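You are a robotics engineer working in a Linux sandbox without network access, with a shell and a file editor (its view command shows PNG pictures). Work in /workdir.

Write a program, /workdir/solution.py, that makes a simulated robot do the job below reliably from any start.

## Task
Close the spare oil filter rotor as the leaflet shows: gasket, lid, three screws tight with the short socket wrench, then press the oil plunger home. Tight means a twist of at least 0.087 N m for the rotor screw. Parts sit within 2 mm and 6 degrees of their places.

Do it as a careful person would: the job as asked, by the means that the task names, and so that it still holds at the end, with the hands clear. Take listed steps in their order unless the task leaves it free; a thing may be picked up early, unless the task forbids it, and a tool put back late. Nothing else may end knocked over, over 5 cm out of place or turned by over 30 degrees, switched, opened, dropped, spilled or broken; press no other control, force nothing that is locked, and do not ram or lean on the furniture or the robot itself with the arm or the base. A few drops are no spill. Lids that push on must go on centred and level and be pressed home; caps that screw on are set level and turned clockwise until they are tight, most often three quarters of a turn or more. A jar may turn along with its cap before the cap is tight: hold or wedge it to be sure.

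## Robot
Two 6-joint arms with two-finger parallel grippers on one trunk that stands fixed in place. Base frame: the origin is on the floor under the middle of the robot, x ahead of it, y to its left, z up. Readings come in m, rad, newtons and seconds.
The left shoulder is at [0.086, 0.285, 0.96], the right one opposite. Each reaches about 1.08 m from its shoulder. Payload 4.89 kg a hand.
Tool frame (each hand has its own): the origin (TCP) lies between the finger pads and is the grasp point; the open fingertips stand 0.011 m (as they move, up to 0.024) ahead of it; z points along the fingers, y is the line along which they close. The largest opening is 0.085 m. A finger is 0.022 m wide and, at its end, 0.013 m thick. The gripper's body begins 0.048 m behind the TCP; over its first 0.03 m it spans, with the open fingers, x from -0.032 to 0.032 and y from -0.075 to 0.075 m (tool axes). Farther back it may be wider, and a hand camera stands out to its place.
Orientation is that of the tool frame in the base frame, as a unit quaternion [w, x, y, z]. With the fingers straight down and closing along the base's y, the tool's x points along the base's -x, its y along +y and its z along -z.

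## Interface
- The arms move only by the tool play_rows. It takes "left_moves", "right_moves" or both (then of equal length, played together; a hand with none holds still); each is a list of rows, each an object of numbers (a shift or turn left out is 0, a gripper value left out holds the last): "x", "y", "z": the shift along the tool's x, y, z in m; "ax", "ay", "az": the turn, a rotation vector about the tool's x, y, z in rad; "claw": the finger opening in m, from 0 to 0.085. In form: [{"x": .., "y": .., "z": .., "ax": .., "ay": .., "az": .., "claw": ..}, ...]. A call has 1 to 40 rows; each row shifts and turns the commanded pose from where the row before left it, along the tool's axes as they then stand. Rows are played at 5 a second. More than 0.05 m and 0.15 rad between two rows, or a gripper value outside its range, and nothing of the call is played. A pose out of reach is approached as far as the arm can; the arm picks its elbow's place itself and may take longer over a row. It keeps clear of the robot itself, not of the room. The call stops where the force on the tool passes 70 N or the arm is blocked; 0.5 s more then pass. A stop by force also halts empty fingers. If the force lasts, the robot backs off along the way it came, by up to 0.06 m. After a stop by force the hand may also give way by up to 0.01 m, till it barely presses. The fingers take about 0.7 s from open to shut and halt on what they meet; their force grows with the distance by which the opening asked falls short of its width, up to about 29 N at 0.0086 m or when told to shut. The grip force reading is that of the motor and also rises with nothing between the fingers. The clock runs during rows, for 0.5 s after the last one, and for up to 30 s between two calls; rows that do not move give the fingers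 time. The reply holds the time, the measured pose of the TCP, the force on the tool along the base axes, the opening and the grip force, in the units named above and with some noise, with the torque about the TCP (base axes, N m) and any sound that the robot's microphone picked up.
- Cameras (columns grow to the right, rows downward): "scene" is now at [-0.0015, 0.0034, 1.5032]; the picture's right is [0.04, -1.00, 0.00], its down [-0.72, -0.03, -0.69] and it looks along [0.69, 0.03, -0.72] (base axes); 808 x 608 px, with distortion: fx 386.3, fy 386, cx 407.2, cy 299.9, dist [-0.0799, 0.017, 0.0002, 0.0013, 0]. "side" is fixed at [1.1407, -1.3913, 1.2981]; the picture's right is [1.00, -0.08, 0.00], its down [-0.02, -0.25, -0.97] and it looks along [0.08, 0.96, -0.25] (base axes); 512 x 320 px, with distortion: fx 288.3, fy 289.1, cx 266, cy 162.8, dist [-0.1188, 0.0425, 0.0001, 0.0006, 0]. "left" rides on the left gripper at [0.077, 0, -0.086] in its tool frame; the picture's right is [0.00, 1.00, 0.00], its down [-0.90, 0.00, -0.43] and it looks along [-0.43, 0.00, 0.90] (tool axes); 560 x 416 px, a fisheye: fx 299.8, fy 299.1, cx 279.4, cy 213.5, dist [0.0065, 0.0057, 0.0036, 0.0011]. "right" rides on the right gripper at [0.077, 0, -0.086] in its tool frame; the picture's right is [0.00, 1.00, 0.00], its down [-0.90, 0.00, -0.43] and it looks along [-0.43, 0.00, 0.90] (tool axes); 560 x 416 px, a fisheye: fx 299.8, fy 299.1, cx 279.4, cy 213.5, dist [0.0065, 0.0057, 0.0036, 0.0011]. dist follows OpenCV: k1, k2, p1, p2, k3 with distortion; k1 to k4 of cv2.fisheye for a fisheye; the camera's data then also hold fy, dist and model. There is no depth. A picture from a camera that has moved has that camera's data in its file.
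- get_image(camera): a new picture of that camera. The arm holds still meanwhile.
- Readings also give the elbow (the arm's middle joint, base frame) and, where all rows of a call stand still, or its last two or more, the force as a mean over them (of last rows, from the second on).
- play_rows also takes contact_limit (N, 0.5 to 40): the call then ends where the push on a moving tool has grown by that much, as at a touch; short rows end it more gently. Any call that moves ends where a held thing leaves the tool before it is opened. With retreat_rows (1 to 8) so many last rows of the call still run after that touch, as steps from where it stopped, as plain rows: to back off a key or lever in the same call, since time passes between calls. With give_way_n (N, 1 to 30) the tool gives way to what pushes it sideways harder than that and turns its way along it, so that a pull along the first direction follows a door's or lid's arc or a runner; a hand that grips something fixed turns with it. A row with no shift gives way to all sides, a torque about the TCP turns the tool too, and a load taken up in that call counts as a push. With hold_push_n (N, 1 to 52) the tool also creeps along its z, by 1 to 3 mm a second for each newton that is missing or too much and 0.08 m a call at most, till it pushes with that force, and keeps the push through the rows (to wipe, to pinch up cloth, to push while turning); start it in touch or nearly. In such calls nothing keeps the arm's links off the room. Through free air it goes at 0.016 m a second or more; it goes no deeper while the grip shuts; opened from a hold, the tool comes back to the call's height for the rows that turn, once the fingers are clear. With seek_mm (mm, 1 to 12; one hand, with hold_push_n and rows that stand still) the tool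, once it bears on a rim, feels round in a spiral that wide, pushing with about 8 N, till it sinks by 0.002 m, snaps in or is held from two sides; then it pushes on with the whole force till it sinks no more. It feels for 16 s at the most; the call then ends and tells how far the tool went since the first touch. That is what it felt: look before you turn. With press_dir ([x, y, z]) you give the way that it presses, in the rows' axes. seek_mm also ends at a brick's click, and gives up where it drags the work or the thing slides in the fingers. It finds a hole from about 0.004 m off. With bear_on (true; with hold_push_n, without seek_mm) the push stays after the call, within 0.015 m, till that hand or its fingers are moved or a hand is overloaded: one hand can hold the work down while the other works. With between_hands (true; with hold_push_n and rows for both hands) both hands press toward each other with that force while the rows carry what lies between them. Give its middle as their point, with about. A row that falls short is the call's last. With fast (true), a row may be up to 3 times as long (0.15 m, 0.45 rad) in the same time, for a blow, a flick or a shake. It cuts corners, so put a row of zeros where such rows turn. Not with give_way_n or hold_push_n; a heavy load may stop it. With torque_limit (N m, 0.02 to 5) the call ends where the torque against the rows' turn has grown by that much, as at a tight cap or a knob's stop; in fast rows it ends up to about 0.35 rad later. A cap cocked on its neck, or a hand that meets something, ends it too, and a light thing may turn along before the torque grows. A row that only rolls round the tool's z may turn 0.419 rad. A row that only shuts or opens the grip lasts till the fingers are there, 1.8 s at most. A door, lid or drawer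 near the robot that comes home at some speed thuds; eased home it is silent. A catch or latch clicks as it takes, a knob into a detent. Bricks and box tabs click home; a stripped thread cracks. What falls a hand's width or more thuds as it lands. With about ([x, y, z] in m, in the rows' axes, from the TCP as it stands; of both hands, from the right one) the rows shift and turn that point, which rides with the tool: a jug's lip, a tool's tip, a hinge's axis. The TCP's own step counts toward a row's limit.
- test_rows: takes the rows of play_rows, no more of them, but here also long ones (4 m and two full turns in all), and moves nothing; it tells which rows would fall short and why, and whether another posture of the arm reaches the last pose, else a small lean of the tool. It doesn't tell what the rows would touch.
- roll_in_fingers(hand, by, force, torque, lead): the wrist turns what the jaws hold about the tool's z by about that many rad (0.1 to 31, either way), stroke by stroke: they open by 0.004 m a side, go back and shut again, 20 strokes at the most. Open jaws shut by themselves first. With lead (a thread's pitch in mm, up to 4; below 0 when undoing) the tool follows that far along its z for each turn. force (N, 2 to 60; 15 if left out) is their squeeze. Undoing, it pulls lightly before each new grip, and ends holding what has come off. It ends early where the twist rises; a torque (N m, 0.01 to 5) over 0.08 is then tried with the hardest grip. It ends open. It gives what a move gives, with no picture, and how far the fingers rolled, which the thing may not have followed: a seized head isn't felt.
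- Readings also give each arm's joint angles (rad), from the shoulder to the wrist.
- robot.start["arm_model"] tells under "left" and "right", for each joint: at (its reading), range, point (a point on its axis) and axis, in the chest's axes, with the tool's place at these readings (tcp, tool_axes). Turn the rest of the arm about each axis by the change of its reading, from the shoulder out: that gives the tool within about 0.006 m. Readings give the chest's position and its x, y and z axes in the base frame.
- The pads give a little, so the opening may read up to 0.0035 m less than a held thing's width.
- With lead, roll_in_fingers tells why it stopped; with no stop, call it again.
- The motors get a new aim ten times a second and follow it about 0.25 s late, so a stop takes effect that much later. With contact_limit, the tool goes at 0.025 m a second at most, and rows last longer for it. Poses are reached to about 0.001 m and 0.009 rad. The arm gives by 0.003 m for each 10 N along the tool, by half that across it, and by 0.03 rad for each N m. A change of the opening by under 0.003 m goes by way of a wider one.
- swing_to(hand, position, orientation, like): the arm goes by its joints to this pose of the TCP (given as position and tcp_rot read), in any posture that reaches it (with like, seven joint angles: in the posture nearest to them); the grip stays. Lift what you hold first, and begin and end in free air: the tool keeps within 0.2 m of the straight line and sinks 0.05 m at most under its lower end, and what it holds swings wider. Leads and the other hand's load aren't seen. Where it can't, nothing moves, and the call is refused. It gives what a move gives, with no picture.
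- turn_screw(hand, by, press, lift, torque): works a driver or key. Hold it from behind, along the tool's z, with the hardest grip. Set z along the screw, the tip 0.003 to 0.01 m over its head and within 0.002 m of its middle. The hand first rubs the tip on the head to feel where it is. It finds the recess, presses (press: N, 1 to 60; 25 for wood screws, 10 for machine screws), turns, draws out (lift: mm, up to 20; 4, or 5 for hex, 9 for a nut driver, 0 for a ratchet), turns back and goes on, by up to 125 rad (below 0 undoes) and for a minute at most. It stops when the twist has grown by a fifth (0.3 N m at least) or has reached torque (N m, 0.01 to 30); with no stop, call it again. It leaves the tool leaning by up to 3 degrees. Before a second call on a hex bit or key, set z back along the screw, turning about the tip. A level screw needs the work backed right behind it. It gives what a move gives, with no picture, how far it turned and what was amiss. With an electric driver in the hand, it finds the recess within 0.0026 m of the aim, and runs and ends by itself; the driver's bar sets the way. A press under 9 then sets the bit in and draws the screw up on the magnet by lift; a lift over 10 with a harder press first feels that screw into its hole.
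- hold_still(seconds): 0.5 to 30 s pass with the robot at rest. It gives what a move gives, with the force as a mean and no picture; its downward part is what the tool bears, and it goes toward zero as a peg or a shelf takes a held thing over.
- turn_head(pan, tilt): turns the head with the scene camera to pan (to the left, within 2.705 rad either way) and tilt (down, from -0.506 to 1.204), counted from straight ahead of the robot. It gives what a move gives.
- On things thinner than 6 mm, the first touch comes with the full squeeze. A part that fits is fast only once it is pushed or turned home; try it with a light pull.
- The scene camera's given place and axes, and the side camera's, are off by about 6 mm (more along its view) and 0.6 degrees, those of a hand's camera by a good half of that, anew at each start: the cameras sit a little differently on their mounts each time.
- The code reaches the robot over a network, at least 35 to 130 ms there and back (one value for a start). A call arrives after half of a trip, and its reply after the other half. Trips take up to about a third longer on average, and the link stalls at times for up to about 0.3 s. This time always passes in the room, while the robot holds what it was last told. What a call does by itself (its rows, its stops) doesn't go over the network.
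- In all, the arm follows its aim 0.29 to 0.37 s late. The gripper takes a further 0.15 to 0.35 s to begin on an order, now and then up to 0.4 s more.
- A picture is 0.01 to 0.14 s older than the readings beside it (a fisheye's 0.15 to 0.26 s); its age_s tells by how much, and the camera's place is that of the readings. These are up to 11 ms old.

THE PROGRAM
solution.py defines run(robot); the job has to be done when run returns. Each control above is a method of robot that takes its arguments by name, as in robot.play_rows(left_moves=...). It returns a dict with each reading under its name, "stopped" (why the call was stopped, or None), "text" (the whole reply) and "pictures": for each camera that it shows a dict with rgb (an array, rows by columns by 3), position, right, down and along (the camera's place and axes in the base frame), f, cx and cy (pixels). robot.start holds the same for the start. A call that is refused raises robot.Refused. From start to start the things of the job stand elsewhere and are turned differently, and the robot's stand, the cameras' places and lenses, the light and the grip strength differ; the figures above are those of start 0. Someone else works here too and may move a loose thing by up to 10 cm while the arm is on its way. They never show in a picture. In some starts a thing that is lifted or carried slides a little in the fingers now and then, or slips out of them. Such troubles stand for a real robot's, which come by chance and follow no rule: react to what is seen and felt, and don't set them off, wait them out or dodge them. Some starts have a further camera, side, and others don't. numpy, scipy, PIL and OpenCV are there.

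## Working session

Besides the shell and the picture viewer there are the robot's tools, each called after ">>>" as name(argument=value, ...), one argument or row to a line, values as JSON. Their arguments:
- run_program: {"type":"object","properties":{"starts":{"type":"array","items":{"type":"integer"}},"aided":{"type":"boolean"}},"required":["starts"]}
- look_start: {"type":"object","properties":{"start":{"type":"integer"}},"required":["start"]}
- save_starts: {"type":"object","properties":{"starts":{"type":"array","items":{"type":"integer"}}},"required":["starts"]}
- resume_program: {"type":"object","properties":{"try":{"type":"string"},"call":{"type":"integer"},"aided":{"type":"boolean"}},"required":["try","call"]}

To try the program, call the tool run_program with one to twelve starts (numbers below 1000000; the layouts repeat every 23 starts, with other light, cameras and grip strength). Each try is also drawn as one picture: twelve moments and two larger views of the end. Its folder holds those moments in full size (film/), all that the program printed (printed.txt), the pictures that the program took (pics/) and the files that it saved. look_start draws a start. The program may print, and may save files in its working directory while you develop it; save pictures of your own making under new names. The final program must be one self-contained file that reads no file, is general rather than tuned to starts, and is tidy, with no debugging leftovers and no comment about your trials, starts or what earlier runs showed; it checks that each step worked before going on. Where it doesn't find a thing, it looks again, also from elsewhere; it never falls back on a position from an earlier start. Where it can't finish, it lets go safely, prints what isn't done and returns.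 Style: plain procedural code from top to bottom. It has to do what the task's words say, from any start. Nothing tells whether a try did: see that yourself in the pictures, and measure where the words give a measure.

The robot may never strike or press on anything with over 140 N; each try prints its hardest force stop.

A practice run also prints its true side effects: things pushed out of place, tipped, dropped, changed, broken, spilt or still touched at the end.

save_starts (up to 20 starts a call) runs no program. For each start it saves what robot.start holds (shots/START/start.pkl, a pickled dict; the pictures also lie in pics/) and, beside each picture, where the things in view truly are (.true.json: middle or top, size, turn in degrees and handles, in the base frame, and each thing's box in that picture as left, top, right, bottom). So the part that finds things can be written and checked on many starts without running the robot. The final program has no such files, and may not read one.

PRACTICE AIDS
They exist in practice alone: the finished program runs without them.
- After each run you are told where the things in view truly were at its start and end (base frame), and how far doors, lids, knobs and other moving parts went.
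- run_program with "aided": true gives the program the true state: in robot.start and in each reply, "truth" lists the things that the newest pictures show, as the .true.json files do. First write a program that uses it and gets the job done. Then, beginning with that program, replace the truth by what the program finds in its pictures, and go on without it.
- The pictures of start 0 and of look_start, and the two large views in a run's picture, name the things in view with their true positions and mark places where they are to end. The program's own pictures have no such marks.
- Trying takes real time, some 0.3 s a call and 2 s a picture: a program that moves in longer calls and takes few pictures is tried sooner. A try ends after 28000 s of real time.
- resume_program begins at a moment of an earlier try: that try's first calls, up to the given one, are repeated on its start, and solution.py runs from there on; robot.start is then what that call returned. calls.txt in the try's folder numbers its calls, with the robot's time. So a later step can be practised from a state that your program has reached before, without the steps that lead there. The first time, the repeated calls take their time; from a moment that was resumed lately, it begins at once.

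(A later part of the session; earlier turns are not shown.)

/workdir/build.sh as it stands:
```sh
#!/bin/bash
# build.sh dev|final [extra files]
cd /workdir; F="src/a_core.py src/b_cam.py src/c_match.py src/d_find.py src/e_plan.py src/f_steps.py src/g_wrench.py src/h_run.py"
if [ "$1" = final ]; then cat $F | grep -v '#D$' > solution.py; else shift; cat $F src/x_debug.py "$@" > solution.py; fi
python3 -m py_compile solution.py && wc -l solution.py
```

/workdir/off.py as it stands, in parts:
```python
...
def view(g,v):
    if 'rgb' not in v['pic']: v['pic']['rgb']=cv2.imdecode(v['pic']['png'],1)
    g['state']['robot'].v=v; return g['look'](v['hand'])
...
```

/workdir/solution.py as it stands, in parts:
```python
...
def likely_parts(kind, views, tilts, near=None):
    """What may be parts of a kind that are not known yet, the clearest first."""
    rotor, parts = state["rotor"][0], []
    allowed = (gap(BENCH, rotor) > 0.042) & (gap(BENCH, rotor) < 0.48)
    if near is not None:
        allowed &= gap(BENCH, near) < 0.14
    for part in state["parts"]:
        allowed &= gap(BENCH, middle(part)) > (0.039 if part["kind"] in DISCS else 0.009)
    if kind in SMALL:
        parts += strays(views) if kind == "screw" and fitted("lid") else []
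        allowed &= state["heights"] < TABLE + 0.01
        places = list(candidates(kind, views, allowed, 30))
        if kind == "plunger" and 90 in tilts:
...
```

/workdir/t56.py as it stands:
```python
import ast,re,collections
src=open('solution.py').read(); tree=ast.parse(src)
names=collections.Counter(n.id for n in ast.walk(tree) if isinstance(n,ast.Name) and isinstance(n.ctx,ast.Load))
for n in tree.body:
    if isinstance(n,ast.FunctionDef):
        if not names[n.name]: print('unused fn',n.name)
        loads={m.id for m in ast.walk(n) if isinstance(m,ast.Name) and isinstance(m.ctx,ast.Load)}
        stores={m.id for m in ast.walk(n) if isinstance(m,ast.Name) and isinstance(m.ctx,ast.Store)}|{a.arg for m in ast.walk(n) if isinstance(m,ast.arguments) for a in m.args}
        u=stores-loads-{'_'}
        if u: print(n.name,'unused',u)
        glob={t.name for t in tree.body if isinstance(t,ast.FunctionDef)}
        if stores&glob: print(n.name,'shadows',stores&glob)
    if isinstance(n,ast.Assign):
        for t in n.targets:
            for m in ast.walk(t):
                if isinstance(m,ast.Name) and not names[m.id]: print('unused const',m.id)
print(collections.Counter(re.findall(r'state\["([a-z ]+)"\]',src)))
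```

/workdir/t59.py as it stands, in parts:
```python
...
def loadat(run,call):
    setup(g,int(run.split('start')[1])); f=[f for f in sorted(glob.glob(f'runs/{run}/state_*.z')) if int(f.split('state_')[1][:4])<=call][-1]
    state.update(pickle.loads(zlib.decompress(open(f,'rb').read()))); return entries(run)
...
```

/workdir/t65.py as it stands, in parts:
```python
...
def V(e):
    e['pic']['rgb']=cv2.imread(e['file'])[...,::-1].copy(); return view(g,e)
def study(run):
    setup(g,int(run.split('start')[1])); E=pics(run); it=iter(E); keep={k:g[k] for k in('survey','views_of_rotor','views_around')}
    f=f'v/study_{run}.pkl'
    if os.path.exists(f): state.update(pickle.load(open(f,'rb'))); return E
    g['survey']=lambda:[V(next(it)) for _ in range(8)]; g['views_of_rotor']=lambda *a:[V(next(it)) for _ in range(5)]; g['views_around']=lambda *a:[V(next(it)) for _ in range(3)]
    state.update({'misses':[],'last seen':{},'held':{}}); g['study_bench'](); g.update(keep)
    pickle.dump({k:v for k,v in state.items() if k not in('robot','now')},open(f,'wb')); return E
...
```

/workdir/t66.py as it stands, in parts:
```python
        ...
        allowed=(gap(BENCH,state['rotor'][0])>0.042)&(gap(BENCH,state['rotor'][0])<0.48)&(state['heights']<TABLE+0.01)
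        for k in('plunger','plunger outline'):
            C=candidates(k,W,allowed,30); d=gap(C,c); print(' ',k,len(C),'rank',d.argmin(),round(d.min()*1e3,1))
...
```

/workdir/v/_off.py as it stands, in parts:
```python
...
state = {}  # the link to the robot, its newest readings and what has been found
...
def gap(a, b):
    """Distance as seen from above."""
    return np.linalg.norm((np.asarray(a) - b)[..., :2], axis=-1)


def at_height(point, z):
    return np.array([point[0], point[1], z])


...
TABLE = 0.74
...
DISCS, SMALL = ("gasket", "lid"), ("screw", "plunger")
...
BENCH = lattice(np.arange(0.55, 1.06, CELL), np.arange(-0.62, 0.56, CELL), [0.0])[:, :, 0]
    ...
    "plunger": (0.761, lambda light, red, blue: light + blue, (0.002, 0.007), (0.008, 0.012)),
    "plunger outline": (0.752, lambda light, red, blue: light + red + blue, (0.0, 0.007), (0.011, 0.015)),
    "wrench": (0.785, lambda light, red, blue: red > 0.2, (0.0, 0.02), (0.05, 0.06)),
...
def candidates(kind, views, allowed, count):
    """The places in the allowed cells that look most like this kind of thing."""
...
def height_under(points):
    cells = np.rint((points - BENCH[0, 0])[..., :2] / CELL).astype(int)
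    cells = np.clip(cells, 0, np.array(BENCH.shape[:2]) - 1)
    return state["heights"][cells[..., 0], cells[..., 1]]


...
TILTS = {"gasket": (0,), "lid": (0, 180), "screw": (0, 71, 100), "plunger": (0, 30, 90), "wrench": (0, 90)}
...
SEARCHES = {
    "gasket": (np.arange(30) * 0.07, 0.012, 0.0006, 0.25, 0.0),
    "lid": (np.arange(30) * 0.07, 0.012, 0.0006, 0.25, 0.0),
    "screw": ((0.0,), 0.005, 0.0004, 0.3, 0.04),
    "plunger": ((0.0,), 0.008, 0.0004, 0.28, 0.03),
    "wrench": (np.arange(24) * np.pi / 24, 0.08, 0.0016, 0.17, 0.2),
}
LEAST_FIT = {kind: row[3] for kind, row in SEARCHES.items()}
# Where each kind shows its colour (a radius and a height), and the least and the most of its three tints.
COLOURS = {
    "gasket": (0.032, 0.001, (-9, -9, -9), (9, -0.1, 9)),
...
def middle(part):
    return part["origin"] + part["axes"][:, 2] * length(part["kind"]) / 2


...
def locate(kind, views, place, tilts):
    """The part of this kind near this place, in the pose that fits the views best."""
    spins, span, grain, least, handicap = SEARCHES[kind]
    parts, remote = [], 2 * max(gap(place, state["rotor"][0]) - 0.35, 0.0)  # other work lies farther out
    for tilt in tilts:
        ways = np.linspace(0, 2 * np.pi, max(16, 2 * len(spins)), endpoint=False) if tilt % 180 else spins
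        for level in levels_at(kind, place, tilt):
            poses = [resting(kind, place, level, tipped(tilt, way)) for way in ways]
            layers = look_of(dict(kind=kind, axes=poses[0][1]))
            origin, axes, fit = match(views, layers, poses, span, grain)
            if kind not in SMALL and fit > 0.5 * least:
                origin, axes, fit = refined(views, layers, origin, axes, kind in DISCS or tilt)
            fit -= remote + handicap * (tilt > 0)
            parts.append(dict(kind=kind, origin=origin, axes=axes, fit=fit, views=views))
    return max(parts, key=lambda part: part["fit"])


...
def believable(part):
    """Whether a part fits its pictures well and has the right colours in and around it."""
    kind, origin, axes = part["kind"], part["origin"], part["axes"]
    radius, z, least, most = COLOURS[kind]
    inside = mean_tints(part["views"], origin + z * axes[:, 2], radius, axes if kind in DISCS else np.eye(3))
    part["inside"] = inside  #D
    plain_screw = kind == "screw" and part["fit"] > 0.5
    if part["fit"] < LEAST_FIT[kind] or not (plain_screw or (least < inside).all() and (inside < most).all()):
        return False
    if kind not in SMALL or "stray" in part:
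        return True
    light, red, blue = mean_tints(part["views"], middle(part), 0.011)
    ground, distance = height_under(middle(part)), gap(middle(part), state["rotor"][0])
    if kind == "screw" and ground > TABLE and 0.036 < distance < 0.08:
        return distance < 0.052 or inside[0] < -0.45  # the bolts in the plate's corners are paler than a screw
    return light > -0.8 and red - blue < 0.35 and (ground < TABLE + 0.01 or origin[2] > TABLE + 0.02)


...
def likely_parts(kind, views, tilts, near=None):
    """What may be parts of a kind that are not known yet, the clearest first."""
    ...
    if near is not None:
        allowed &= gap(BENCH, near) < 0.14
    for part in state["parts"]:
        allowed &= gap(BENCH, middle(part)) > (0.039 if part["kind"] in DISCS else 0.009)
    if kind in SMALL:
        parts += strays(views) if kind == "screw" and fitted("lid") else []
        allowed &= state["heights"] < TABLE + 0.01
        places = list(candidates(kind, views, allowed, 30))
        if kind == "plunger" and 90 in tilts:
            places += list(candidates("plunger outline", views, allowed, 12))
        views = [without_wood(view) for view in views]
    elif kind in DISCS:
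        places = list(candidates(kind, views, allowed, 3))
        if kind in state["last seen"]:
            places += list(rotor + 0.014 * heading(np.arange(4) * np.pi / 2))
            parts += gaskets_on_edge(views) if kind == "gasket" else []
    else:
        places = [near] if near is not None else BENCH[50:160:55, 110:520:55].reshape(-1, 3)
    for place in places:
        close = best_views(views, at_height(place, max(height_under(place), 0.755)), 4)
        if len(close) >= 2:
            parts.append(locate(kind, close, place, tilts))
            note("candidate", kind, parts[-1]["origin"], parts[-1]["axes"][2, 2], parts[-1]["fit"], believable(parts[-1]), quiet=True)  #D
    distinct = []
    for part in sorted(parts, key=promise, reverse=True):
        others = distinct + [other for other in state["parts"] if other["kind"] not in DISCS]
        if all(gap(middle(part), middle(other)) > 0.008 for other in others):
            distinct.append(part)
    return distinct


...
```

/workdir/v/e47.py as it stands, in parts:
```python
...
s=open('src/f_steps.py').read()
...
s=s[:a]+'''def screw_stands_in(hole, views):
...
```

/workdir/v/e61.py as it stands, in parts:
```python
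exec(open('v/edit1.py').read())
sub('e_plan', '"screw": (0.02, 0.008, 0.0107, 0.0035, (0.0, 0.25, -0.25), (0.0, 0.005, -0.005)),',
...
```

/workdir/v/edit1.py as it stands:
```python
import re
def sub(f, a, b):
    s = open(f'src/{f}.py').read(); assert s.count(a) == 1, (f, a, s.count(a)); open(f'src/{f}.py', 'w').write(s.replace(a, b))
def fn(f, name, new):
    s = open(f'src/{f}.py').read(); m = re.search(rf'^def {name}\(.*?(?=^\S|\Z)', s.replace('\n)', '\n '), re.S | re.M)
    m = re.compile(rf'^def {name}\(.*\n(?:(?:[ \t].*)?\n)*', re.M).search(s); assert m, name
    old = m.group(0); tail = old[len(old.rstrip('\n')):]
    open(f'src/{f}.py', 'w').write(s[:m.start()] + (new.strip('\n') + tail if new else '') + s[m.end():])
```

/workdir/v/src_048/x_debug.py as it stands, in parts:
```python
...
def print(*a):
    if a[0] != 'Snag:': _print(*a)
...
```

View /workdir/v/lost.png

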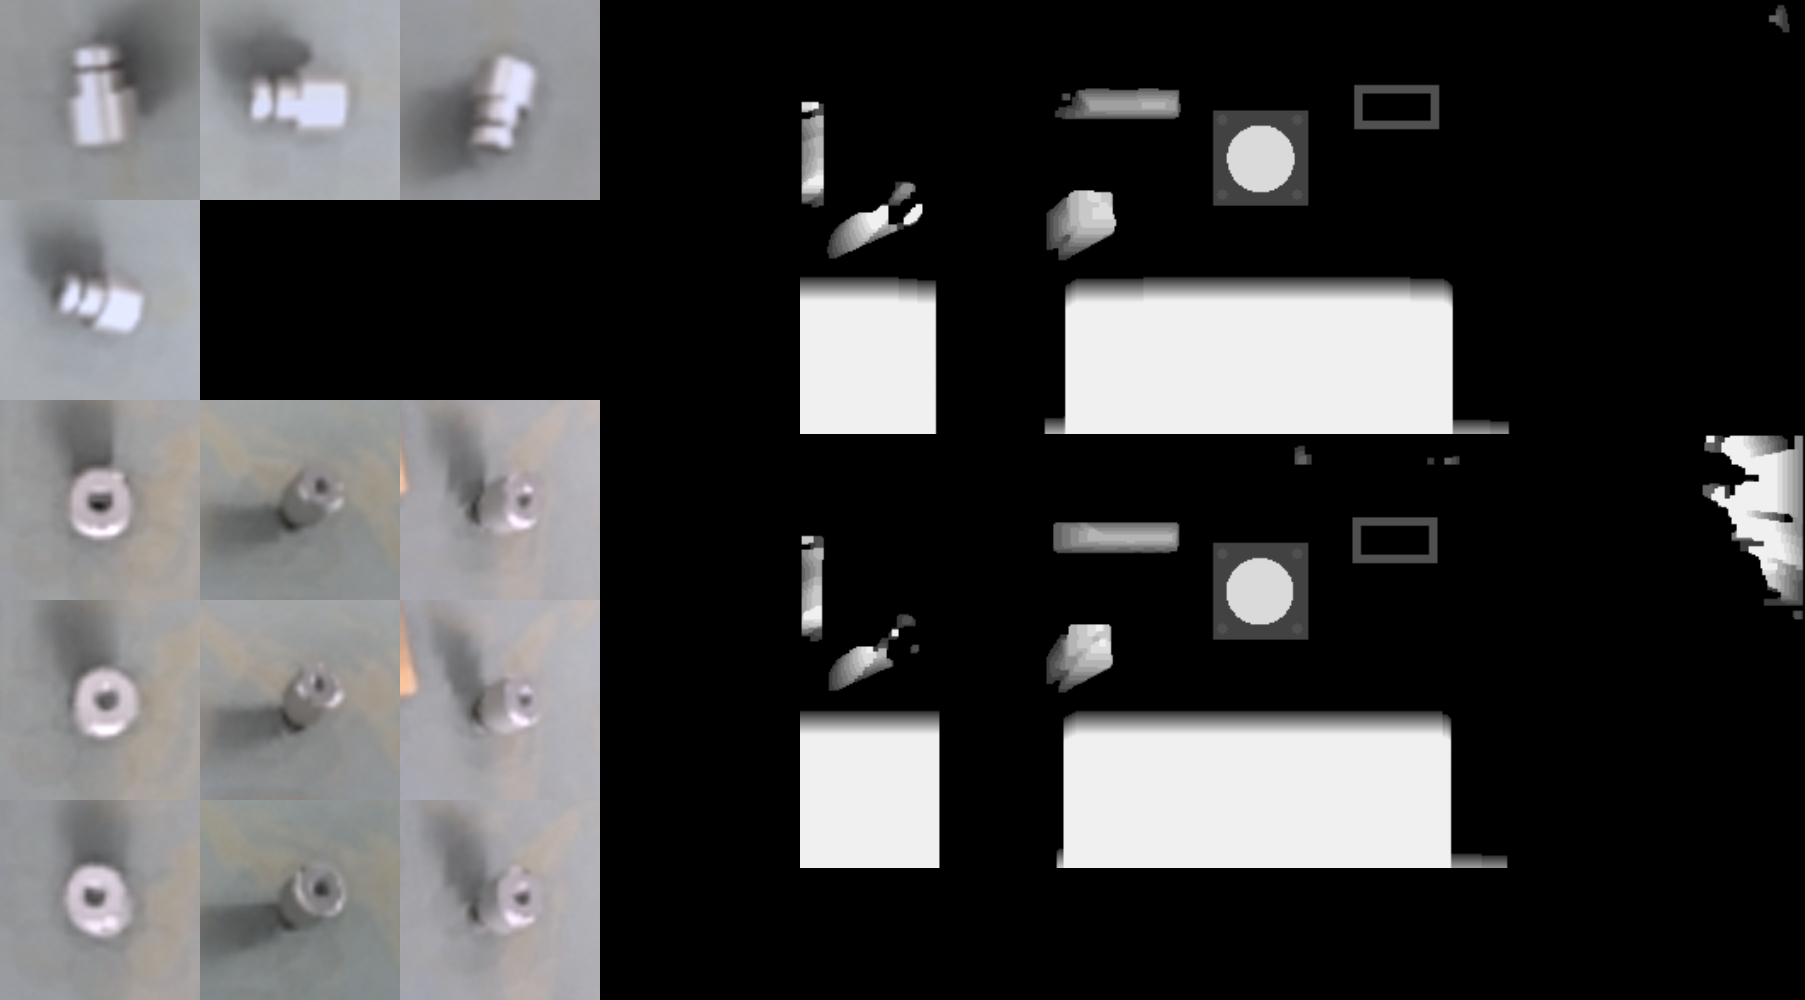

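```bash
cd /workdir; cat > v/e62.py <<'EOF'
exec(open('v/edit1.py').read())
sub('d_find', '''    "plunger outline": (0.752,''', '''    "plunger bore": (0.762, lambda light, red, blue: -light, (0.0, 0.0015), (0.0035, 0.0065)),
    "plunger outline": (0.752,''')
sub('d_find', '''        if kind == "plunger" and 90 in tilts:
            places += list(candidates("plunger outline", views, allowed, 12))
''', '''        if kind == "plunger":
            places += list(candidates("plunger bore", views, allowed, 12))
            places += list(candidates("plunger outline", views, allowed, 12)) if 90 in tilts else []
''')
sub('d_find', '''    parts, remote = [], 2 * max(gap(place, state["rotor"][0]) - 0.35, 0.0)  # other work lies farther out
''', '''    parts, remote = [], 0.0 if kind in SMALL else 2 * max(gap(place, state["rotor"][0]) - OWN_AREA, 0.0)
''')
sub('d_find', '''LEAST_FIT = {kind: row[3] for kind, row in SEARCHES.items()}
''', '''LEAST_FIT = {kind: row[3] for kind, row in SEARCHES.items()}
OWN_AREA = 0.35  # farther than this from the rotor lie the things of other work too
''')
sub('d_find', '''    return light > -0.8 and red - blue''', '''    if distance > OWN_AREA and not (abs(light) < 0.4 and abs(red) < 0.1 and abs(blue) < 0.15):
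        return False
    return light > -0.8 and red - blue''')
sub('d_find', '''        if all(gap(middle(part), middle(other)) > 0.008 for other in others):
''', '''        buried = kind in SMALL and gap(middle(part), rotor) > 0.08 and height_under(middle(part)) > TABLE + 0.01
        if not buried and all(gap(middle(part), middle(other)) > 0.008 for other in others):
''')
EOF
python3 v/e62.py
cat > t67.py <<'EOF'
from t65 import *
import t59
runs=['042_start%d'%s for s in range(100,112)]+['043_start%d'%s for s in range(200,212)]
for run in runs[int(sys.argv[1])::2]:
    E=t59.loadat(run,60); W=[t59.view(t59.g,e) for e in E[:8]]
    T=[t for e in E[:8] for t in e['truth'] if t['name']=='oil plunger']
    c=np.array(T[0]['centre']) if T else [middle(p) for p in state['parts'] if p['kind']=='plunger'][0]
    state['misses']=[]
    allowed=(gap(BENCH,state['rotor'][0])>0.042)&(gap(BENCH,state['rotor'][0])<0.48)&(state['heights']<TABLE+0.01)
    for p in state['parts']:
        if p['kind'] in DISCS: allowed&=gap(BENCH,middle(p))>0.039
    out=[]
    for k in('plunger','plunger bore'):
        C=candidates(k,W,allowed,60); d=gap(C,c); out.append(int(np.argmax(d<0.008)) if (d<0.008).any() else None)
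    print(run,np.round(c,2),out,flush=True)
EOF
(python3 t67.py 0 > v/o0.txt & python3 t67.py 1 > v/o1.txt; wait); cat v/o0.txt v/o1.txt; sed -i "s/for k in('plunger','plunger outline')/for k in('plunger','plunger bore')/" t66.py; python3 t66.py | cut -c1-130
```

```text
042_start100 [ 0.78 -0.11  0.75] [3, 8]
042_start102 [0.73 0.03 0.75] [1, 0]
042_start104 [0.89 0.01 0.75] [1, 22]
042_start101 [ 0.8  -0.12  0.75] [1, 6]
042_start103 [ 0.74 -0.03  0.75] [0, 0]
042_start105 [ 0.81 -0.07  0.75] [1, 6]
042_start107 [ 0.64 -0.38  0.75] [3, 0]
042_start109 [ 0.65 -0.08  0.75] [1, 2]
042_start111 [0.64 0.1  0.75] [1, 0]
043_start201 [ 0.65 -0.08  0.75] [5, 1]
043_start203 [0.64 0.1  0.75] [9, 0]
043_start205 [ 0.82 -0.09  0.75] [0, 5]
043_start207 [ 0.75 -0.08  0.75] [1, 0]
043_start209 [ 0.72 -0.07  0.75] [0, 1]
043_start211 [ 0.76 -0.05  0.75] [1, 3]
049_start122 43 46
  plunger 30 rank 1 2.0
  plunger bore 30 rank 2 10.0
  views 3
    [0.634, -0.489, 0.747] up 0.0 fit 0.41 True [ 0.54 -0.01  0.12] around [0.02 0.   0.04] ground 0.74
  likely
    [0.634, -0.489, 0.747] up 0.0 fit 0.42 True [ 0.53 -0.    0.12] around [0.02 0.   0.04] ground 0.74
    [0.64, -0.471, 0.747] up 0.0 fit 0.18 False [ 0.08 -0.02  0.05] around [ 0.09 -0.02  0.03] ground 0.74
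    [0.578, -0.41, 0.747] up 0.0 fit 0.11 False [-0.18  0.06  0.03] around [-0.14  0.07  0.02] ground 0.74
    [0.578, -0.371, 0.747] up 0.0 fit 0.1 False [-0.22  0.07  0.03] around [-0.23  0.07  0.02] ground 0.74
049_start122 46 54
  plunger 30 rank 4 5.7
  plunger bore 30 rank 14 11.7
  views 1
  likely
    [0.779, -0.12, 0.755] up 0.0 fit 0.16 False [-0.1  -0.24 -0.13] around [-0.13 -0.3  -0.12] ground 0.752
    [0.687, 0.302, 0.752] up 0.87 fit 0.16 False [-0.09  0.09 -0.01] around [-0.07  0.07 -0.01] ground 0.74
    [0.875, -0.511, 0.755] up 0.0 fit 0.16 False [ 0.62 -0.02  0.13] around [0.38 0.03 0.05] ground 0.744
    [0.682, 0.29, 0.751] up 1.0 fit 0.16 False [-0.43  0.07 -0.01] around [-0.32  0.07 -0.01] ground 0.74
049_start114 0 8
  plunger 30 rank 27 163.5
  plunger bore 30 rank 1 3.2
  views 3
    [0.645, -0.358, 0.751] up 1.0 fit 0.51 True [-0.04  0.07  0.03] around [0.02 0.02 0.  ] ground 0.74
  likely
    [0.645, -0.358, 0.751] up 1.0 fit 0.51 True [-0.04  0.07  0.03] around [0.02 0.02 0.  ] ground 0.74
    [0.673, 0.052, 0.752] up 0.87 fit 0.26 False [-0.37 -0.45 -0.21] around [ 0.25 -0.4  -0.17] ground 0.74
    [0.78, -0.496, 0.752] up 0.87 fit 0.21 False [-0.93  0.14 -0.07] around [-0.87  0.15 -0.06] ground 0.74
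    [0.682, 0.05, 0.759] up 1.0 fit 0.21 False [ 0.32 -0.43 -0.17] around [ 0.26 -0.36 -0.17] ground 0.74
049_start114 52 60
  plunger 30 rank 5 158.2
  plunger bore 30 rank 2 3.2
  views 3
    [0.645, -0.358, 0.751] up 1.0 fit 0.48 True [0.08 0.06 0.05] around [0.02 0.03 0.  ] ground 0.74
  likely
    [0.645, -0.359, 0.751] up 1.0 fit 0.48 True [0.08 0.06 0.05] around [0.02 0.03 0.  ] ground 0.74
    [0.781, -0.49, 0.751] up 1.0 fit 0.27 False [-0.7   0.14 -0.06] around [-0.86  0.15 -0.05] ground 0.74
    [0.811, -0.479, 0.759] up 1.0 fit 0.21 False [-0.43  0.01  0.03] around [-0.51  0.01  0.  ] ground 0.74
    [0.973, 0.315, 0.752] up 0.87 fit 0.18 False [-0.18  0.08 -0.03] around [-0.23  0.09 -0.03] ground 0.74
049_start114 204 212
  plunger 30 rank 24 156.7
  plunger bore 30 rank 0 3.2
  views 3
    [0.645, -0.359, 0.751] up 1.0 fit 0.55 True [-0.01  0.05  0.04] around [-0.02  0.01  0.01] ground 0.74
  likely
    [0.645, -0.359, 0.751] up 1.0 fit 0.56 True [-0.02  0.05  0.04] around [-0.02  0.01  0.02] ground 0.74
    [0.787, -0.497, 0.759] up 1.0 fit 0.23 False [-0.48  0.15 -0.03] around [-0.72  0.15 -0.05] ground 0.74
    [1.057, 0.266, 0.752] up 0.87 fit 0.18 False [ 0.19  0.04 -0.  ] around [ 0.06 -0.    0.03] ground 0.74
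    [0.779, -0.507, 0.76] up 0.87 fit 0.15 False [-0.9   0.16 -0.07] around [-0.65  0.15 -0.05] ground 0.746
Traceback (most recent call last):
  File "/workdir/t67.py", line 7, in <module>
    c=np.array(T[0]['centre']) if T else [middle(p) for p in state['parts'] if p['kind']=='plunger'][0]
                                         ~~~~~~~~~~~~~~~~~~~~~~~~~~~~~~~~~~~~~~~~~~~~~~~~~~~~~~~~~~~^^^
IndexError: list index out of range
```

```bash
cd /workdir; cat > t68.py <<'EOF'
from t65 import *
import time
run=sys.argv[1]; E=study(run); state['parts']=[p for p in state['parts'] if p['kind']=='wrench']; state['misses']=[]
i=46; t0=time.time(); sets=[]
while i<len(E)-3:
    if E[i]['hand']=='left' and E[i+1]['hand']=='right' and E[i+2]['hand']=='left': sets.append((i,i+8,None)); i+=8; continue
    e=E[i:i+3]
    if all(x['pose'][0][2]>0.92 for x in e) and len({x['hand'] for x in e})==1:
        p,R=e[1]['pose']; sets.append((i,i+3,at_height(p+0.035*R[:,0],0.75))); i+=3
    else: i+=1
far=[s for s in sets if s[2] is not None and s[2][1]<-0.36][:5]; sur=[s for s in sets if s[2] is None][:3]; foot=[s for s in sets if s[2] is not None and s[2][0]>0.86][:3]
for a,b,near in far+sur+foot:
    W=[V(e) for e in E[a:b]]
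    for k in SMALL:
        P=likely_parts(k,W,TILTS[k],near)[:2]
        print(a,b,None if near is None else np.round(near[:2],2),k,[(np.round(middle(p),3).tolist(),round(float(p['fit']),2),bool(believable(p))) for p in P],flush=True)
EOF
(timeout 200 python3 t68.py 049_start122 > v/o0.txt & timeout 200 python3 t68.py 049_start114 > v/o1.txt; wait); cat v/o0.txt v/o1.txt; grep -E "] rotor |search plunger" runs/04[238]_start*/log.txt | grep -v "'p'" | cut -c1-150 | head; for f in runs/04[238]_start*/log.txt; do grep "] rotor " $f | head -1 | grep -o "'s'" | wc -l; done | tr '\n' ' '
```

```text
428 431 [ 0.88 -0.47] screw [([0.912, -0.456, 0.746], 0.21, False), ([1.017, -0.454, 0.748], 0.18, False)]
428 431 [ 0.88 -0.47] plunger [([0.871, -0.519, 0.747], 0.16, False), ([0.872, -0.486, 0.747], 0.15, False)]
542 545 [ 0.88 -0.47] screw [([0.916, -0.455, 0.746], 0.22, False), ([1.019, -0.454, 0.748], 0.19, False)]
542 545 [ 0.88 -0.47] plunger [([0.871, -0.517, 0.747], 0.17, False), ([0.989, -0.447, 0.751], 0.09, False)]
46 54 None screw [([0.693, -0.034, 0.748], 0.34, False), ([0.693, -0.122, 0.748], 0.31, False)]
46 54 None plunger [([0.779, -0.12, 0.755], 0.16, False), ([0.687, 0.302, 0.752], 0.16, False)]
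84 92 None screw [([0.696, -0.121, 0.745], 0.4, False), ([1.052, 0.283, 0.745], 0.39, False)]
84 92 None plunger [([0.634, -0.49, 0.747], 0.27, False), ([0.881, -0.462, 0.751], 0.23, False)]
122 130 None screw [([0.694, -0.033, 0.748], 0.43, False), ([0.645, -0.484, 0.746], 0.41, False)]
122 130 None plunger [([0.633, -0.49, 0.747], 0.2, False), ([1.06, 0.268, 0.751], 0.18, False)]
54 57 [ 0.89 -0.25] screw [([0.875, -0.141, 0.748], 0.19, False), ([0.874, -0.239, 0.748], 0.18, False)]
54 57 [ 0.89 -0.25] plunger [([0.871, -0.281, 0.747], 0.14, False), ([0.751, -0.303, 0.751], 0.14, False)]
57 60 [ 0.88 -0.17] screw [([0.782, -0.123, 0.748], 0.46, False), ([0.794, -0.121, 0.746], 0.34, False)]
57 60 [ 0.88 -0.17] plunger [([0.784, -0.124, 0.752], 0.22, False), ([0.787, -0.106, 0.747], 0.18, False)]
60 63 [ 0.89 -0.23] screw [([0.795, -0.123, 0.745], 0.33, False), ([0.773, -0.139, 0.745], 0.21, False)]
60 63 [ 0.89 -0.23] plunger [([0.783, -0.128, 0.752], 0.21, False), ([0.871, -0.28, 0.747], 0.15, False)]
66 69 [ 0.78 -0.49] screw [([0.877, -0.494, 0.753], 0.25, False), ([0.877, -0.517, 0.753], 0.24, False)]
66 69 [ 0.78 -0.49] plunger [([0.868, -0.473, 0.747], 0.13, False), ([0.868, -0.541, 0.747], 0.13, False)]
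180 183 [ 0.78 -0.49] screw [([0.877, -0.527, 0.753], 0.26, False), ([0.877, -0.499, 0.753], 0.26, False)]
180 183 [ 0.78 -0.49] plunger [([0.868, -0.546, 0.747], 0.13, False), ([0.797, -0.519, 0.759], 0.12, False)]
52 60 None screw [([0.806, -0.491, 0.756], 0.4, False), ([0.693, -0.035, 0.748], 0.39, False)]
52 60 None plunger [([0.645, -0.359, 0.751], 0.48, True), ([0.781, -0.49, 0.751], 0.27, False)]
90 98 None screw [([0.779, -0.511, 0.748], 0.45, False), ([0.692, -0.035, 0.748], 0.43, False)]
90 98 None plunger [([0.645, -0.359, 0.751], 0.57, True), ([0.786, -0.497, 0.751], 0.22, False)]
128 136 None screw [([1.051, 0.281, 0.748], 0.38, True), ([0.693, -0.035, 0.748], 0.46, False)]
128 136 None plunger [([0.645, -0.359, 0.751], 0.46, True), ([0.776, -0.508, 0.759], 0.25, False)]
60 63 [ 0.88 -0.23] screw [([0.794, -0.126, 0.745], 0.32, False), ([0.771, -0.139, 0.745], 0.24, False)]
60 63 [ 0.88 -0.23] plunger [([0.746, -0.269, 0.752], 0.2, False), ([0.786, -0.13, 0.747], 0.17, False)]
63 66 [ 0.88 -0.17] screw [([0.78, -0.123, 0.748], 0.55, False), ([0.793, -0.125, 0.745], 0.35, False)]
63 66 [ 0.88 -0.17] plunger [([0.778, -0.123, 0.747], 0.19, False), ([0.87, -0.276, 0.747], 0.16, False)]
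98 101 [ 0.88 -0.25] screw [([0.797, -0.134, 0.756], 0.3, False), ([0.741, -0.261, 0.748], 0.19, False)]
98 101 [ 0.88 -0.25] plunger [([0.749, -0.273, 0.752], 0.25, False), ([0.749, -0.256, 0.751], 0.23, False)]
runs/042_start106/log.txt:80s/210 [c49 p21] rotor [0.7346,0.069,0.792] -0.0266 [('g', 0.42), ('l', 0.6), ('w', 0.35), ('s', 0.65), ('s', 0.63), ('s', 
runs/042_start106/log.txt:790s/1531 [c383 p51] search plunger [0.7028,0.0206,0.748] [0.0,0.0,1.0] 0.854 False
runs/043_start200/log.txt:910s/1328 [c481 p92] search plunger [0.853,0.1824,0.7473] [1.0,-0.0,0.0] 0.5049 False
runs/043_start200/log.txt:970s/1411 [c503 p96] search plunger [0.8219,0.2581,0.7473] [1.0,-0.0,0.0] 0.4897 False
runs/043_start200/log.txt:1050s/1496 [c546 p102] search plunger [0.7607,-0.0236,0.7422] [0.19,0.46,0.87] 0.4945 False
runs/043_start200/log.txt:1114s/1599 [c582 p117] search plunger [0.7648,-0.0136,0.74] [0.0,0.0,1.0] 0.504 False
runs/043_start200/log.txt:1260s/1803 [c662 p144] search plunger [0.761,-0.0038,0.7422] [0.19,-0.46,0.87] 0.5171 False
runs/043_start200/log.txt:1496s/2121 [c786 p186] search plunger [0.7626,-0.0065,0.74] [0.0,0.0,1.0] 0.5177 False
runs/043_start202/log.txt:658s/1054 [c366 p75] search plunger [0.8012,-0.1756,0.7473] [0.0,1.0,0.0] 0.4245 False
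runs/043_start202/log.txt:719s/1136 [c389 p79] search plunger [0.7744,-0.2924,0.7473] [1.0,-0.0,0.0] 0.4315 False
3 3 3 3 3 3 3 3 3 3 2 3 3 3 3 3 3 3 3 2 3 3 3 3 3 3 3 3 3 3 
```

```bash
cd /workdir; cat > v/e63.py <<'EOF'
exec(open('v/edit1.py').read())
sub('d_find', '(gap(BENCH, rotor) > 0.042) & (gap(BENCH, rotor) < 0.48)\n', '(gap(BENCH, rotor) > 0.042) & (gap(BENCH, rotor) < 0.48) & (BENCH[..., 0] < 1.0)\n')
EOF
python3 v/e63.py; ./build.sh final; python3 t56.py | head -3; awk 'length>120{print FNR": "length}' solution.py; diff v/final_049.py solution.py; cp solution.py v/final_050.py; rm -rf runs/0[0-3]*_start*/pics
```

```text
1880 solution.py
unused fn run
Counter({'held': 41, 'parts': 24, 'rotor': 22, 'arms': 8, 'now': 6, 'heights': 6, 'last seen': 6, 'again': 6, 'misses': 4, 'block': 4, 'mount': 3, 'robot': 2, 'surveys': 2})
533a534
>     "plunger bore": (0.762, lambda light, red, blue: -light, (0.0, 0.0015), (0.0035, 0.0065)),
671a673
> OWN_AREA = 0.35  # farther than this from the rotor lie the things of other work too
765c767
<     parts, remote = [], 2 * max(gap(place, state["rotor"][0]) - 0.35, 0.0)  # other work lies farther out
---
>     parts, remote = [], 0.0 if kind in SMALL else 2 * max(gap(place, state["rotor"][0]) - OWN_AREA, 0.0)
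803a806,807
>     if distance > OWN_AREA and not (abs(light) < 0.4 and abs(red) < 0.1 and abs(blue) < 0.15):
>         return False
835c839
<     allowed = (gap(BENCH, rotor) > 0.042) & (gap(BENCH, rotor) < 0.48)
---
>     allowed = (gap(BENCH, rotor) > 0.042) & (gap(BENCH, rotor) < 0.48) & (BENCH[..., 0] < 1.0)
844,845c848,850
<         if kind == "plunger" and 90 in tilts:
<             places += list(candidates("plunger outline", views, allowed, 12))
---
>         if kind == "plunger":
>             places += list(candidates("plunger bore", views, allowed, 12))
>             places += list(candidates("plunger outline", views, allowed, 12)) if 90 in tilts else []
861c866,867
<         if all(gap(middle(part), middle(other)) > 0.008 for other in others):
---
>         buried = kind in SMALL and gap(middle(part), rotor) > 0.08 and height_under(middle(part)) > TABLE + 0.01
>         if not buried and all(gap(middle(part), middle(other)) > 0.008 for other in others):
```

>>> run_program(
  starts=[122,137,145,124,125,126],
)

```text
start 122: the program ran to its end; ended at 866 s after 402 calls; force stops 0; side effects: none; picture: runs/050_start122/film.png
truly, at the start (base frame, m): rotor gasket middle [0.675, 0.08, 0.753], turned -65.0 degrees; rotor lid middle [0.813, 0.156, 0.752], turned -149.0 degrees; rotor screw middle [0.617, -0.036, 0.748], turned 2.0 degrees; rotor screw middle [0.706, -0.135, 0.756], turned 106.0 degrees; rotor screw middle [0.847, 0.043, 0.748], turned -51.0 degrees; oil plunger middle [0.651, -0.427, 0.751], turned -85.0 degrees; short socket wrench middle [0.8, -0.28, 0.807], turned 0.0 degrees; clogged air filter middle [0.79, -0.505, 0.775], turned -90.0 degrees; wing nut middle [0.735, -0.67, 0.851], turned -90.0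 degrees
truly, at the end (base frame, m): rotor gasket middle [0.735, -0.08, 0.793], turned 31.0 degrees; rotor lid middle [0.735, -0.079, 0.8], turned -90.0 degrees; rotor screw middle [0.763, -0.08, 0.796], turned -55.0 degrees; rotor screw middle [0.721, -0.104, 0.796], turned 57.0 degrees; rotor screw middle [0.721, -0.056, 0.796], turned -147.0 degrees; oil plunger middle [0.735, -0.079, 0.813], turned -55.0 degrees; short socket wrench middle [0.8, -0.28, 0.807], turned 6.0 degrees; clogged air filter middle [0.79, -0.505, 0.775], turned -90.0 degrees; wing nut middle [0.735, -0.67, 0.851], turned -90.0 degrees; air cleaner cover middle [0.735, -0.67, 0.814], turned -90.0 degrees
The rotor is closed.

start 137: the program ran to its end; ended at 831 s after 398 calls; force stops 0; side effects: none; picture: runs/050_start137/film.png
truly, at the start (base frame, m): rotor gasket middle [0.675, 0.08, 0.753], turned -65.0 degrees; rotor lid middle [0.795, 0.156, 0.752], turned -167.0 degrees; rotor screw middle [0.623, -0.083, 0.748], turned 29.0 degrees; rotor screw middle [0.769, -0.382, 0.748], turned -166.0 degrees; oil plunger middle [0.647, -0.359, 0.751], turned 21.0 degrees; short socket wrench middle [0.8, -0.28, 0.807], turned 0.0 degrees; clogged air filter middle [0.79, -0.505, 0.775], turned -90.0 degrees; wing nut middle [0.735, -0.67, 0.851], turned -90.0 degrees; air cleaner cover middle [0.735, -0.67, 0.814], turned -90.0 degrees
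truly, at the end (base frame, m): rotor gasket middle [0.735, -0.08, 0.793], turned 29.0 degrees; rotor lid middle [0.735, -0.079, 0.8], turned 149.0 degrees; rotor screw middle [0.763, -0.08, 0.796], turned -51.0 degrees; rotor screw middle [0.721, -0.104, 0.796], turned -55.0 degrees; rotor screw middle [0.721, -0.056, 0.796], turned 65.0 degrees; oil plunger middle [0.735, -0.079, 0.813], turned 6.0 degrees; short socket wrench middle [0.8, -0.28, 0.807], turned 5.0 degrees; clogged air filter middle [0.79, -0.505, 0.775], turned -90.0 degrees; wing nut middle [0.735, -0.67, 0.851], turned -90.0 degrees; air cleaner cover middle [0.735, -0.67, 0.814], turned -90.0 degrees
The rotor is closed.

start 145: the program ran to its end; ended at 851 s after 412 calls; force stops 0; side effects: none; picture: runs/050_start145/film.png
truly, at the start (base frame, m): rotor gasket middle [0.675, 0.08, 0.753], turned -65.0 degrees; rotor lid middle [0.813, 0.156, 0.752], turned -149.0 degrees; rotor screw middle [0.617, -0.036, 0.748], turned 2.0 degrees; rotor screw middle [0.706, -0.135, 0.756], turned 106.0 degrees; rotor screw middle [0.847, 0.043, 0.748], turned -51.0 degrees; oil plunger middle [0.651, -0.427, 0.751], turned -85.0 degrees; short socket wrench middle [0.8, -0.28, 0.807], turned 0.0 degrees
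truly, at the end (base frame, m): rotor gasket middle [0.735, -0.08, 0.793], turned 30.0 degrees; rotor lid middle [0.735, -0.08, 0.8], turned -91.0 degrees; rotor screw middle [0.763, -0.08, 0.796], turned -40.0 degrees; rotor screw middle [0.721, -0.056, 0.796], turned -51.0 degrees; rotor screw middle [0.721, -0.104, 0.796], turned -91.0 degrees; oil plunger middle [0.735, -0.08, 0.813], turned -56.0 degrees; short socket wrench middle [0.8, -0.28, 0.807], turned 7.0 degrees; clogged air filter middle [0.79, -0.505, 0.775], turned -90.0 degrees; wing nut middle [0.735, -0.67, 0.851], turned -90.0 degrees; air cleaner cover middle [0.735, -0.67, 0.814], turned -90.0 degrees
The rotor is closed.

start 124: the program ran to its end; ended at 843 s after 382 calls; force stops 0; side effects: none; picture: runs/050_start124/film.png
truly, at the start (base frame, m): rotor gasket middle [0.725, 0.18, 0.753], turned -65.0 degrees; rotor lid middle [0.843, 0.114, 0.752], turned -127.0 degrees; rotor screw middle [0.697, 0.041, 0.748], turned 101.0 degrees; rotor screw middle [0.708, 0.012, 0.748], turned -83.0 degrees; rotor screw middle [0.668, -0.079, 0.748], turned 63.0 degrees; oil plunger middle [0.798, -0.119, 0.751], turned -75.0 degrees; short socket wrench middle [0.85, -0.18, 0.807], turned 0.0 degrees; clogged air filter middle [0.84, -0.405, 0.775], turned -90.0 degrees; wing nut middle [0.785, -0.57, 0.851], turned -90.0 degrees; air cleaner cover middle [0.785, -0.57, 0.814], turned -90.0 degrees
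truly, at the end (base frame, m): rotor gasket middle [0.785, 0.021, 0.793], turned 30.0 degrees; rotor lid middle [0.785, 0.021, 0.8], turned 150.0 degrees; rotor screw middle [0.771, 0.044, 0.796], turned 10.0 degrees; rotor screw middle [0.771, -0.004, 0.796], turned -113.0 degrees; rotor screw middle [0.813, 0.02, 0.796], turned 11.0 degrees; oil plunger middle [0.785, 0.021, 0.813], turned -61.0 degrees; wing nut middle [0.785, -0.57, 0.851], turned -90.0 degrees; air cleaner cover middle [0.785, -0.57, 0.814], turned -90.0 degrees; clogged air filter middle [0.84, -0.405, 0.775], turned -90.0 degrees; short socket wrench middle [0.849, -0.18, 0.807], turned 6.0 degrees; red scrap tray middle [0.785, -0.755, 0.756], turned -90.0 degrees
The rotor is closed.

start 125: the program ran to its end; ended at 832 s after 382 calls; force stops 0; side effects: none; picture: runs/050_start125/film.png
truly, at the start (base frame, m): rotor gasket middle [0.675, 0.28, 0.753], turned -65.0 degrees; rotor lid middle [0.716, 0.402, 0.752], turned -34.0 degrees; rotor screw middle [0.702, -0.069, 0.748], turned 112.0 degrees; rotor screw middle [0.773, 0.017, 0.748], turned -67.0 degrees; oil plunger middle [0.733, 0.034, 0.751], turned -7.0 degrees; short socket wrench middle [0.8, -0.08, 0.807], turned 0.0 degrees; clogged air filter middle [0.79, -0.305, 0.775], turned -90.0 degrees
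truly, at the end (base frame, m): rotor gasket middle [0.735, 0.12, 0.793], turned 149.0 degrees; rotor lid middle [0.735, 0.12, 0.8], turned -91.0 degrees; rotor screw middle [0.721, 0.144, 0.796], turned -174.0 degrees; rotor screw middle [0.763, 0.12, 0.796], turned -101.0 degrees; rotor screw middle [0.721, 0.096, 0.796], turned -59.0 degrees; oil plunger middle [0.735, 0.12, 0.813], turned 53.0 degrees; wing nut middle [0.735, -0.47, 0.851], turned -90.0 degrees; air cleaner cover middle [0.735, -0.47, 0.814], turned -90.0 degrees; clogged air filter middle [0.79, -0.305, 0.775], turned -90.0 degrees; red scrap tray middle [0.735, -0.655, 0.756], turned -90.0 degrees; air cleaner leaflet middle [0.976, -0.47, 0.873], turned -90.0 degrees; short socket wrench middle [0.8, -0.08, 0.807], turned 7.0 degrees
The rotor is closed.

start 126: the program ran to its end; ended at 948 s after 441 calls; force stops 0; side effects: none; picture: runs/050_start126/film.png
truly, at the start (base frame, m): rotor gasket middle [0.675, 0.23, 0.753], turned -65.0 degrees; rotor lid middle [0.809, 0.36, 0.752], turned -59.0 degrees; rotor screw middle [0.653, 0.076, 0.748], turned 2.0 degrees; rotor screw middle [0.653, -0.21, 0.748], turned -28.0 degrees; rotor screw middle [0.838, 0.049, 0.748], turned -116.0 degrees; oil plunger middle [0.74, -0.034, 0.751], turned -79.0 degrees; short socket wrench middle [0.8, -0.13, 0.807], turned 0.0 degrees
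truly, at the end (base frame, m): rotor gasket middle [0.735, 0.07, 0.793], turned 30.0 degrees; rotor lid middle [0.735, 0.07, 0.8], turned -91.0 degrees; rotor screw middle [0.721, 0.094, 0.796], turned -79.0 degrees; rotor screw middle [0.763, 0.07, 0.796], turned -112.0 degrees; rotor screw middle [0.721, 0.046, 0.796], turned -153.0 degrees; oil plunger middle [0.735, 0.07, 0.813], turned -65.0 degrees; wing nut middle [0.735, -0.52, 0.851], turned -90.0 degrees; air cleaner cover middle [0.735, -0.52, 0.814], turned -90.0 degrees; clogged air filter middle [0.79, -0.355, 0.775], turned -90.0 degrees; short socket wrench middle [0.8, -0.13, 0.807], turned 6.0 degrees; red scrap tray middle [0.735, -0.705, 0.756], turned -90.0 degrees; air cleaner leaflet middle [0.976, -0.52, 0.873], turned -90.0 degrees
Snag: the lid's holes are not in line
The rotor is closed.
```

```bash
cd /workdir; md5sum solution.py v/final_050.py runs/050_start126/solution.py
```

```text
ebada94eaaaec7eedcc569686510b174  solution.py
ebada94eaaaec7eedcc569686510b174  v/final_050.py
ebada94eaaaec7eedcc569686510b174  runs/050_start126/solution.py
```

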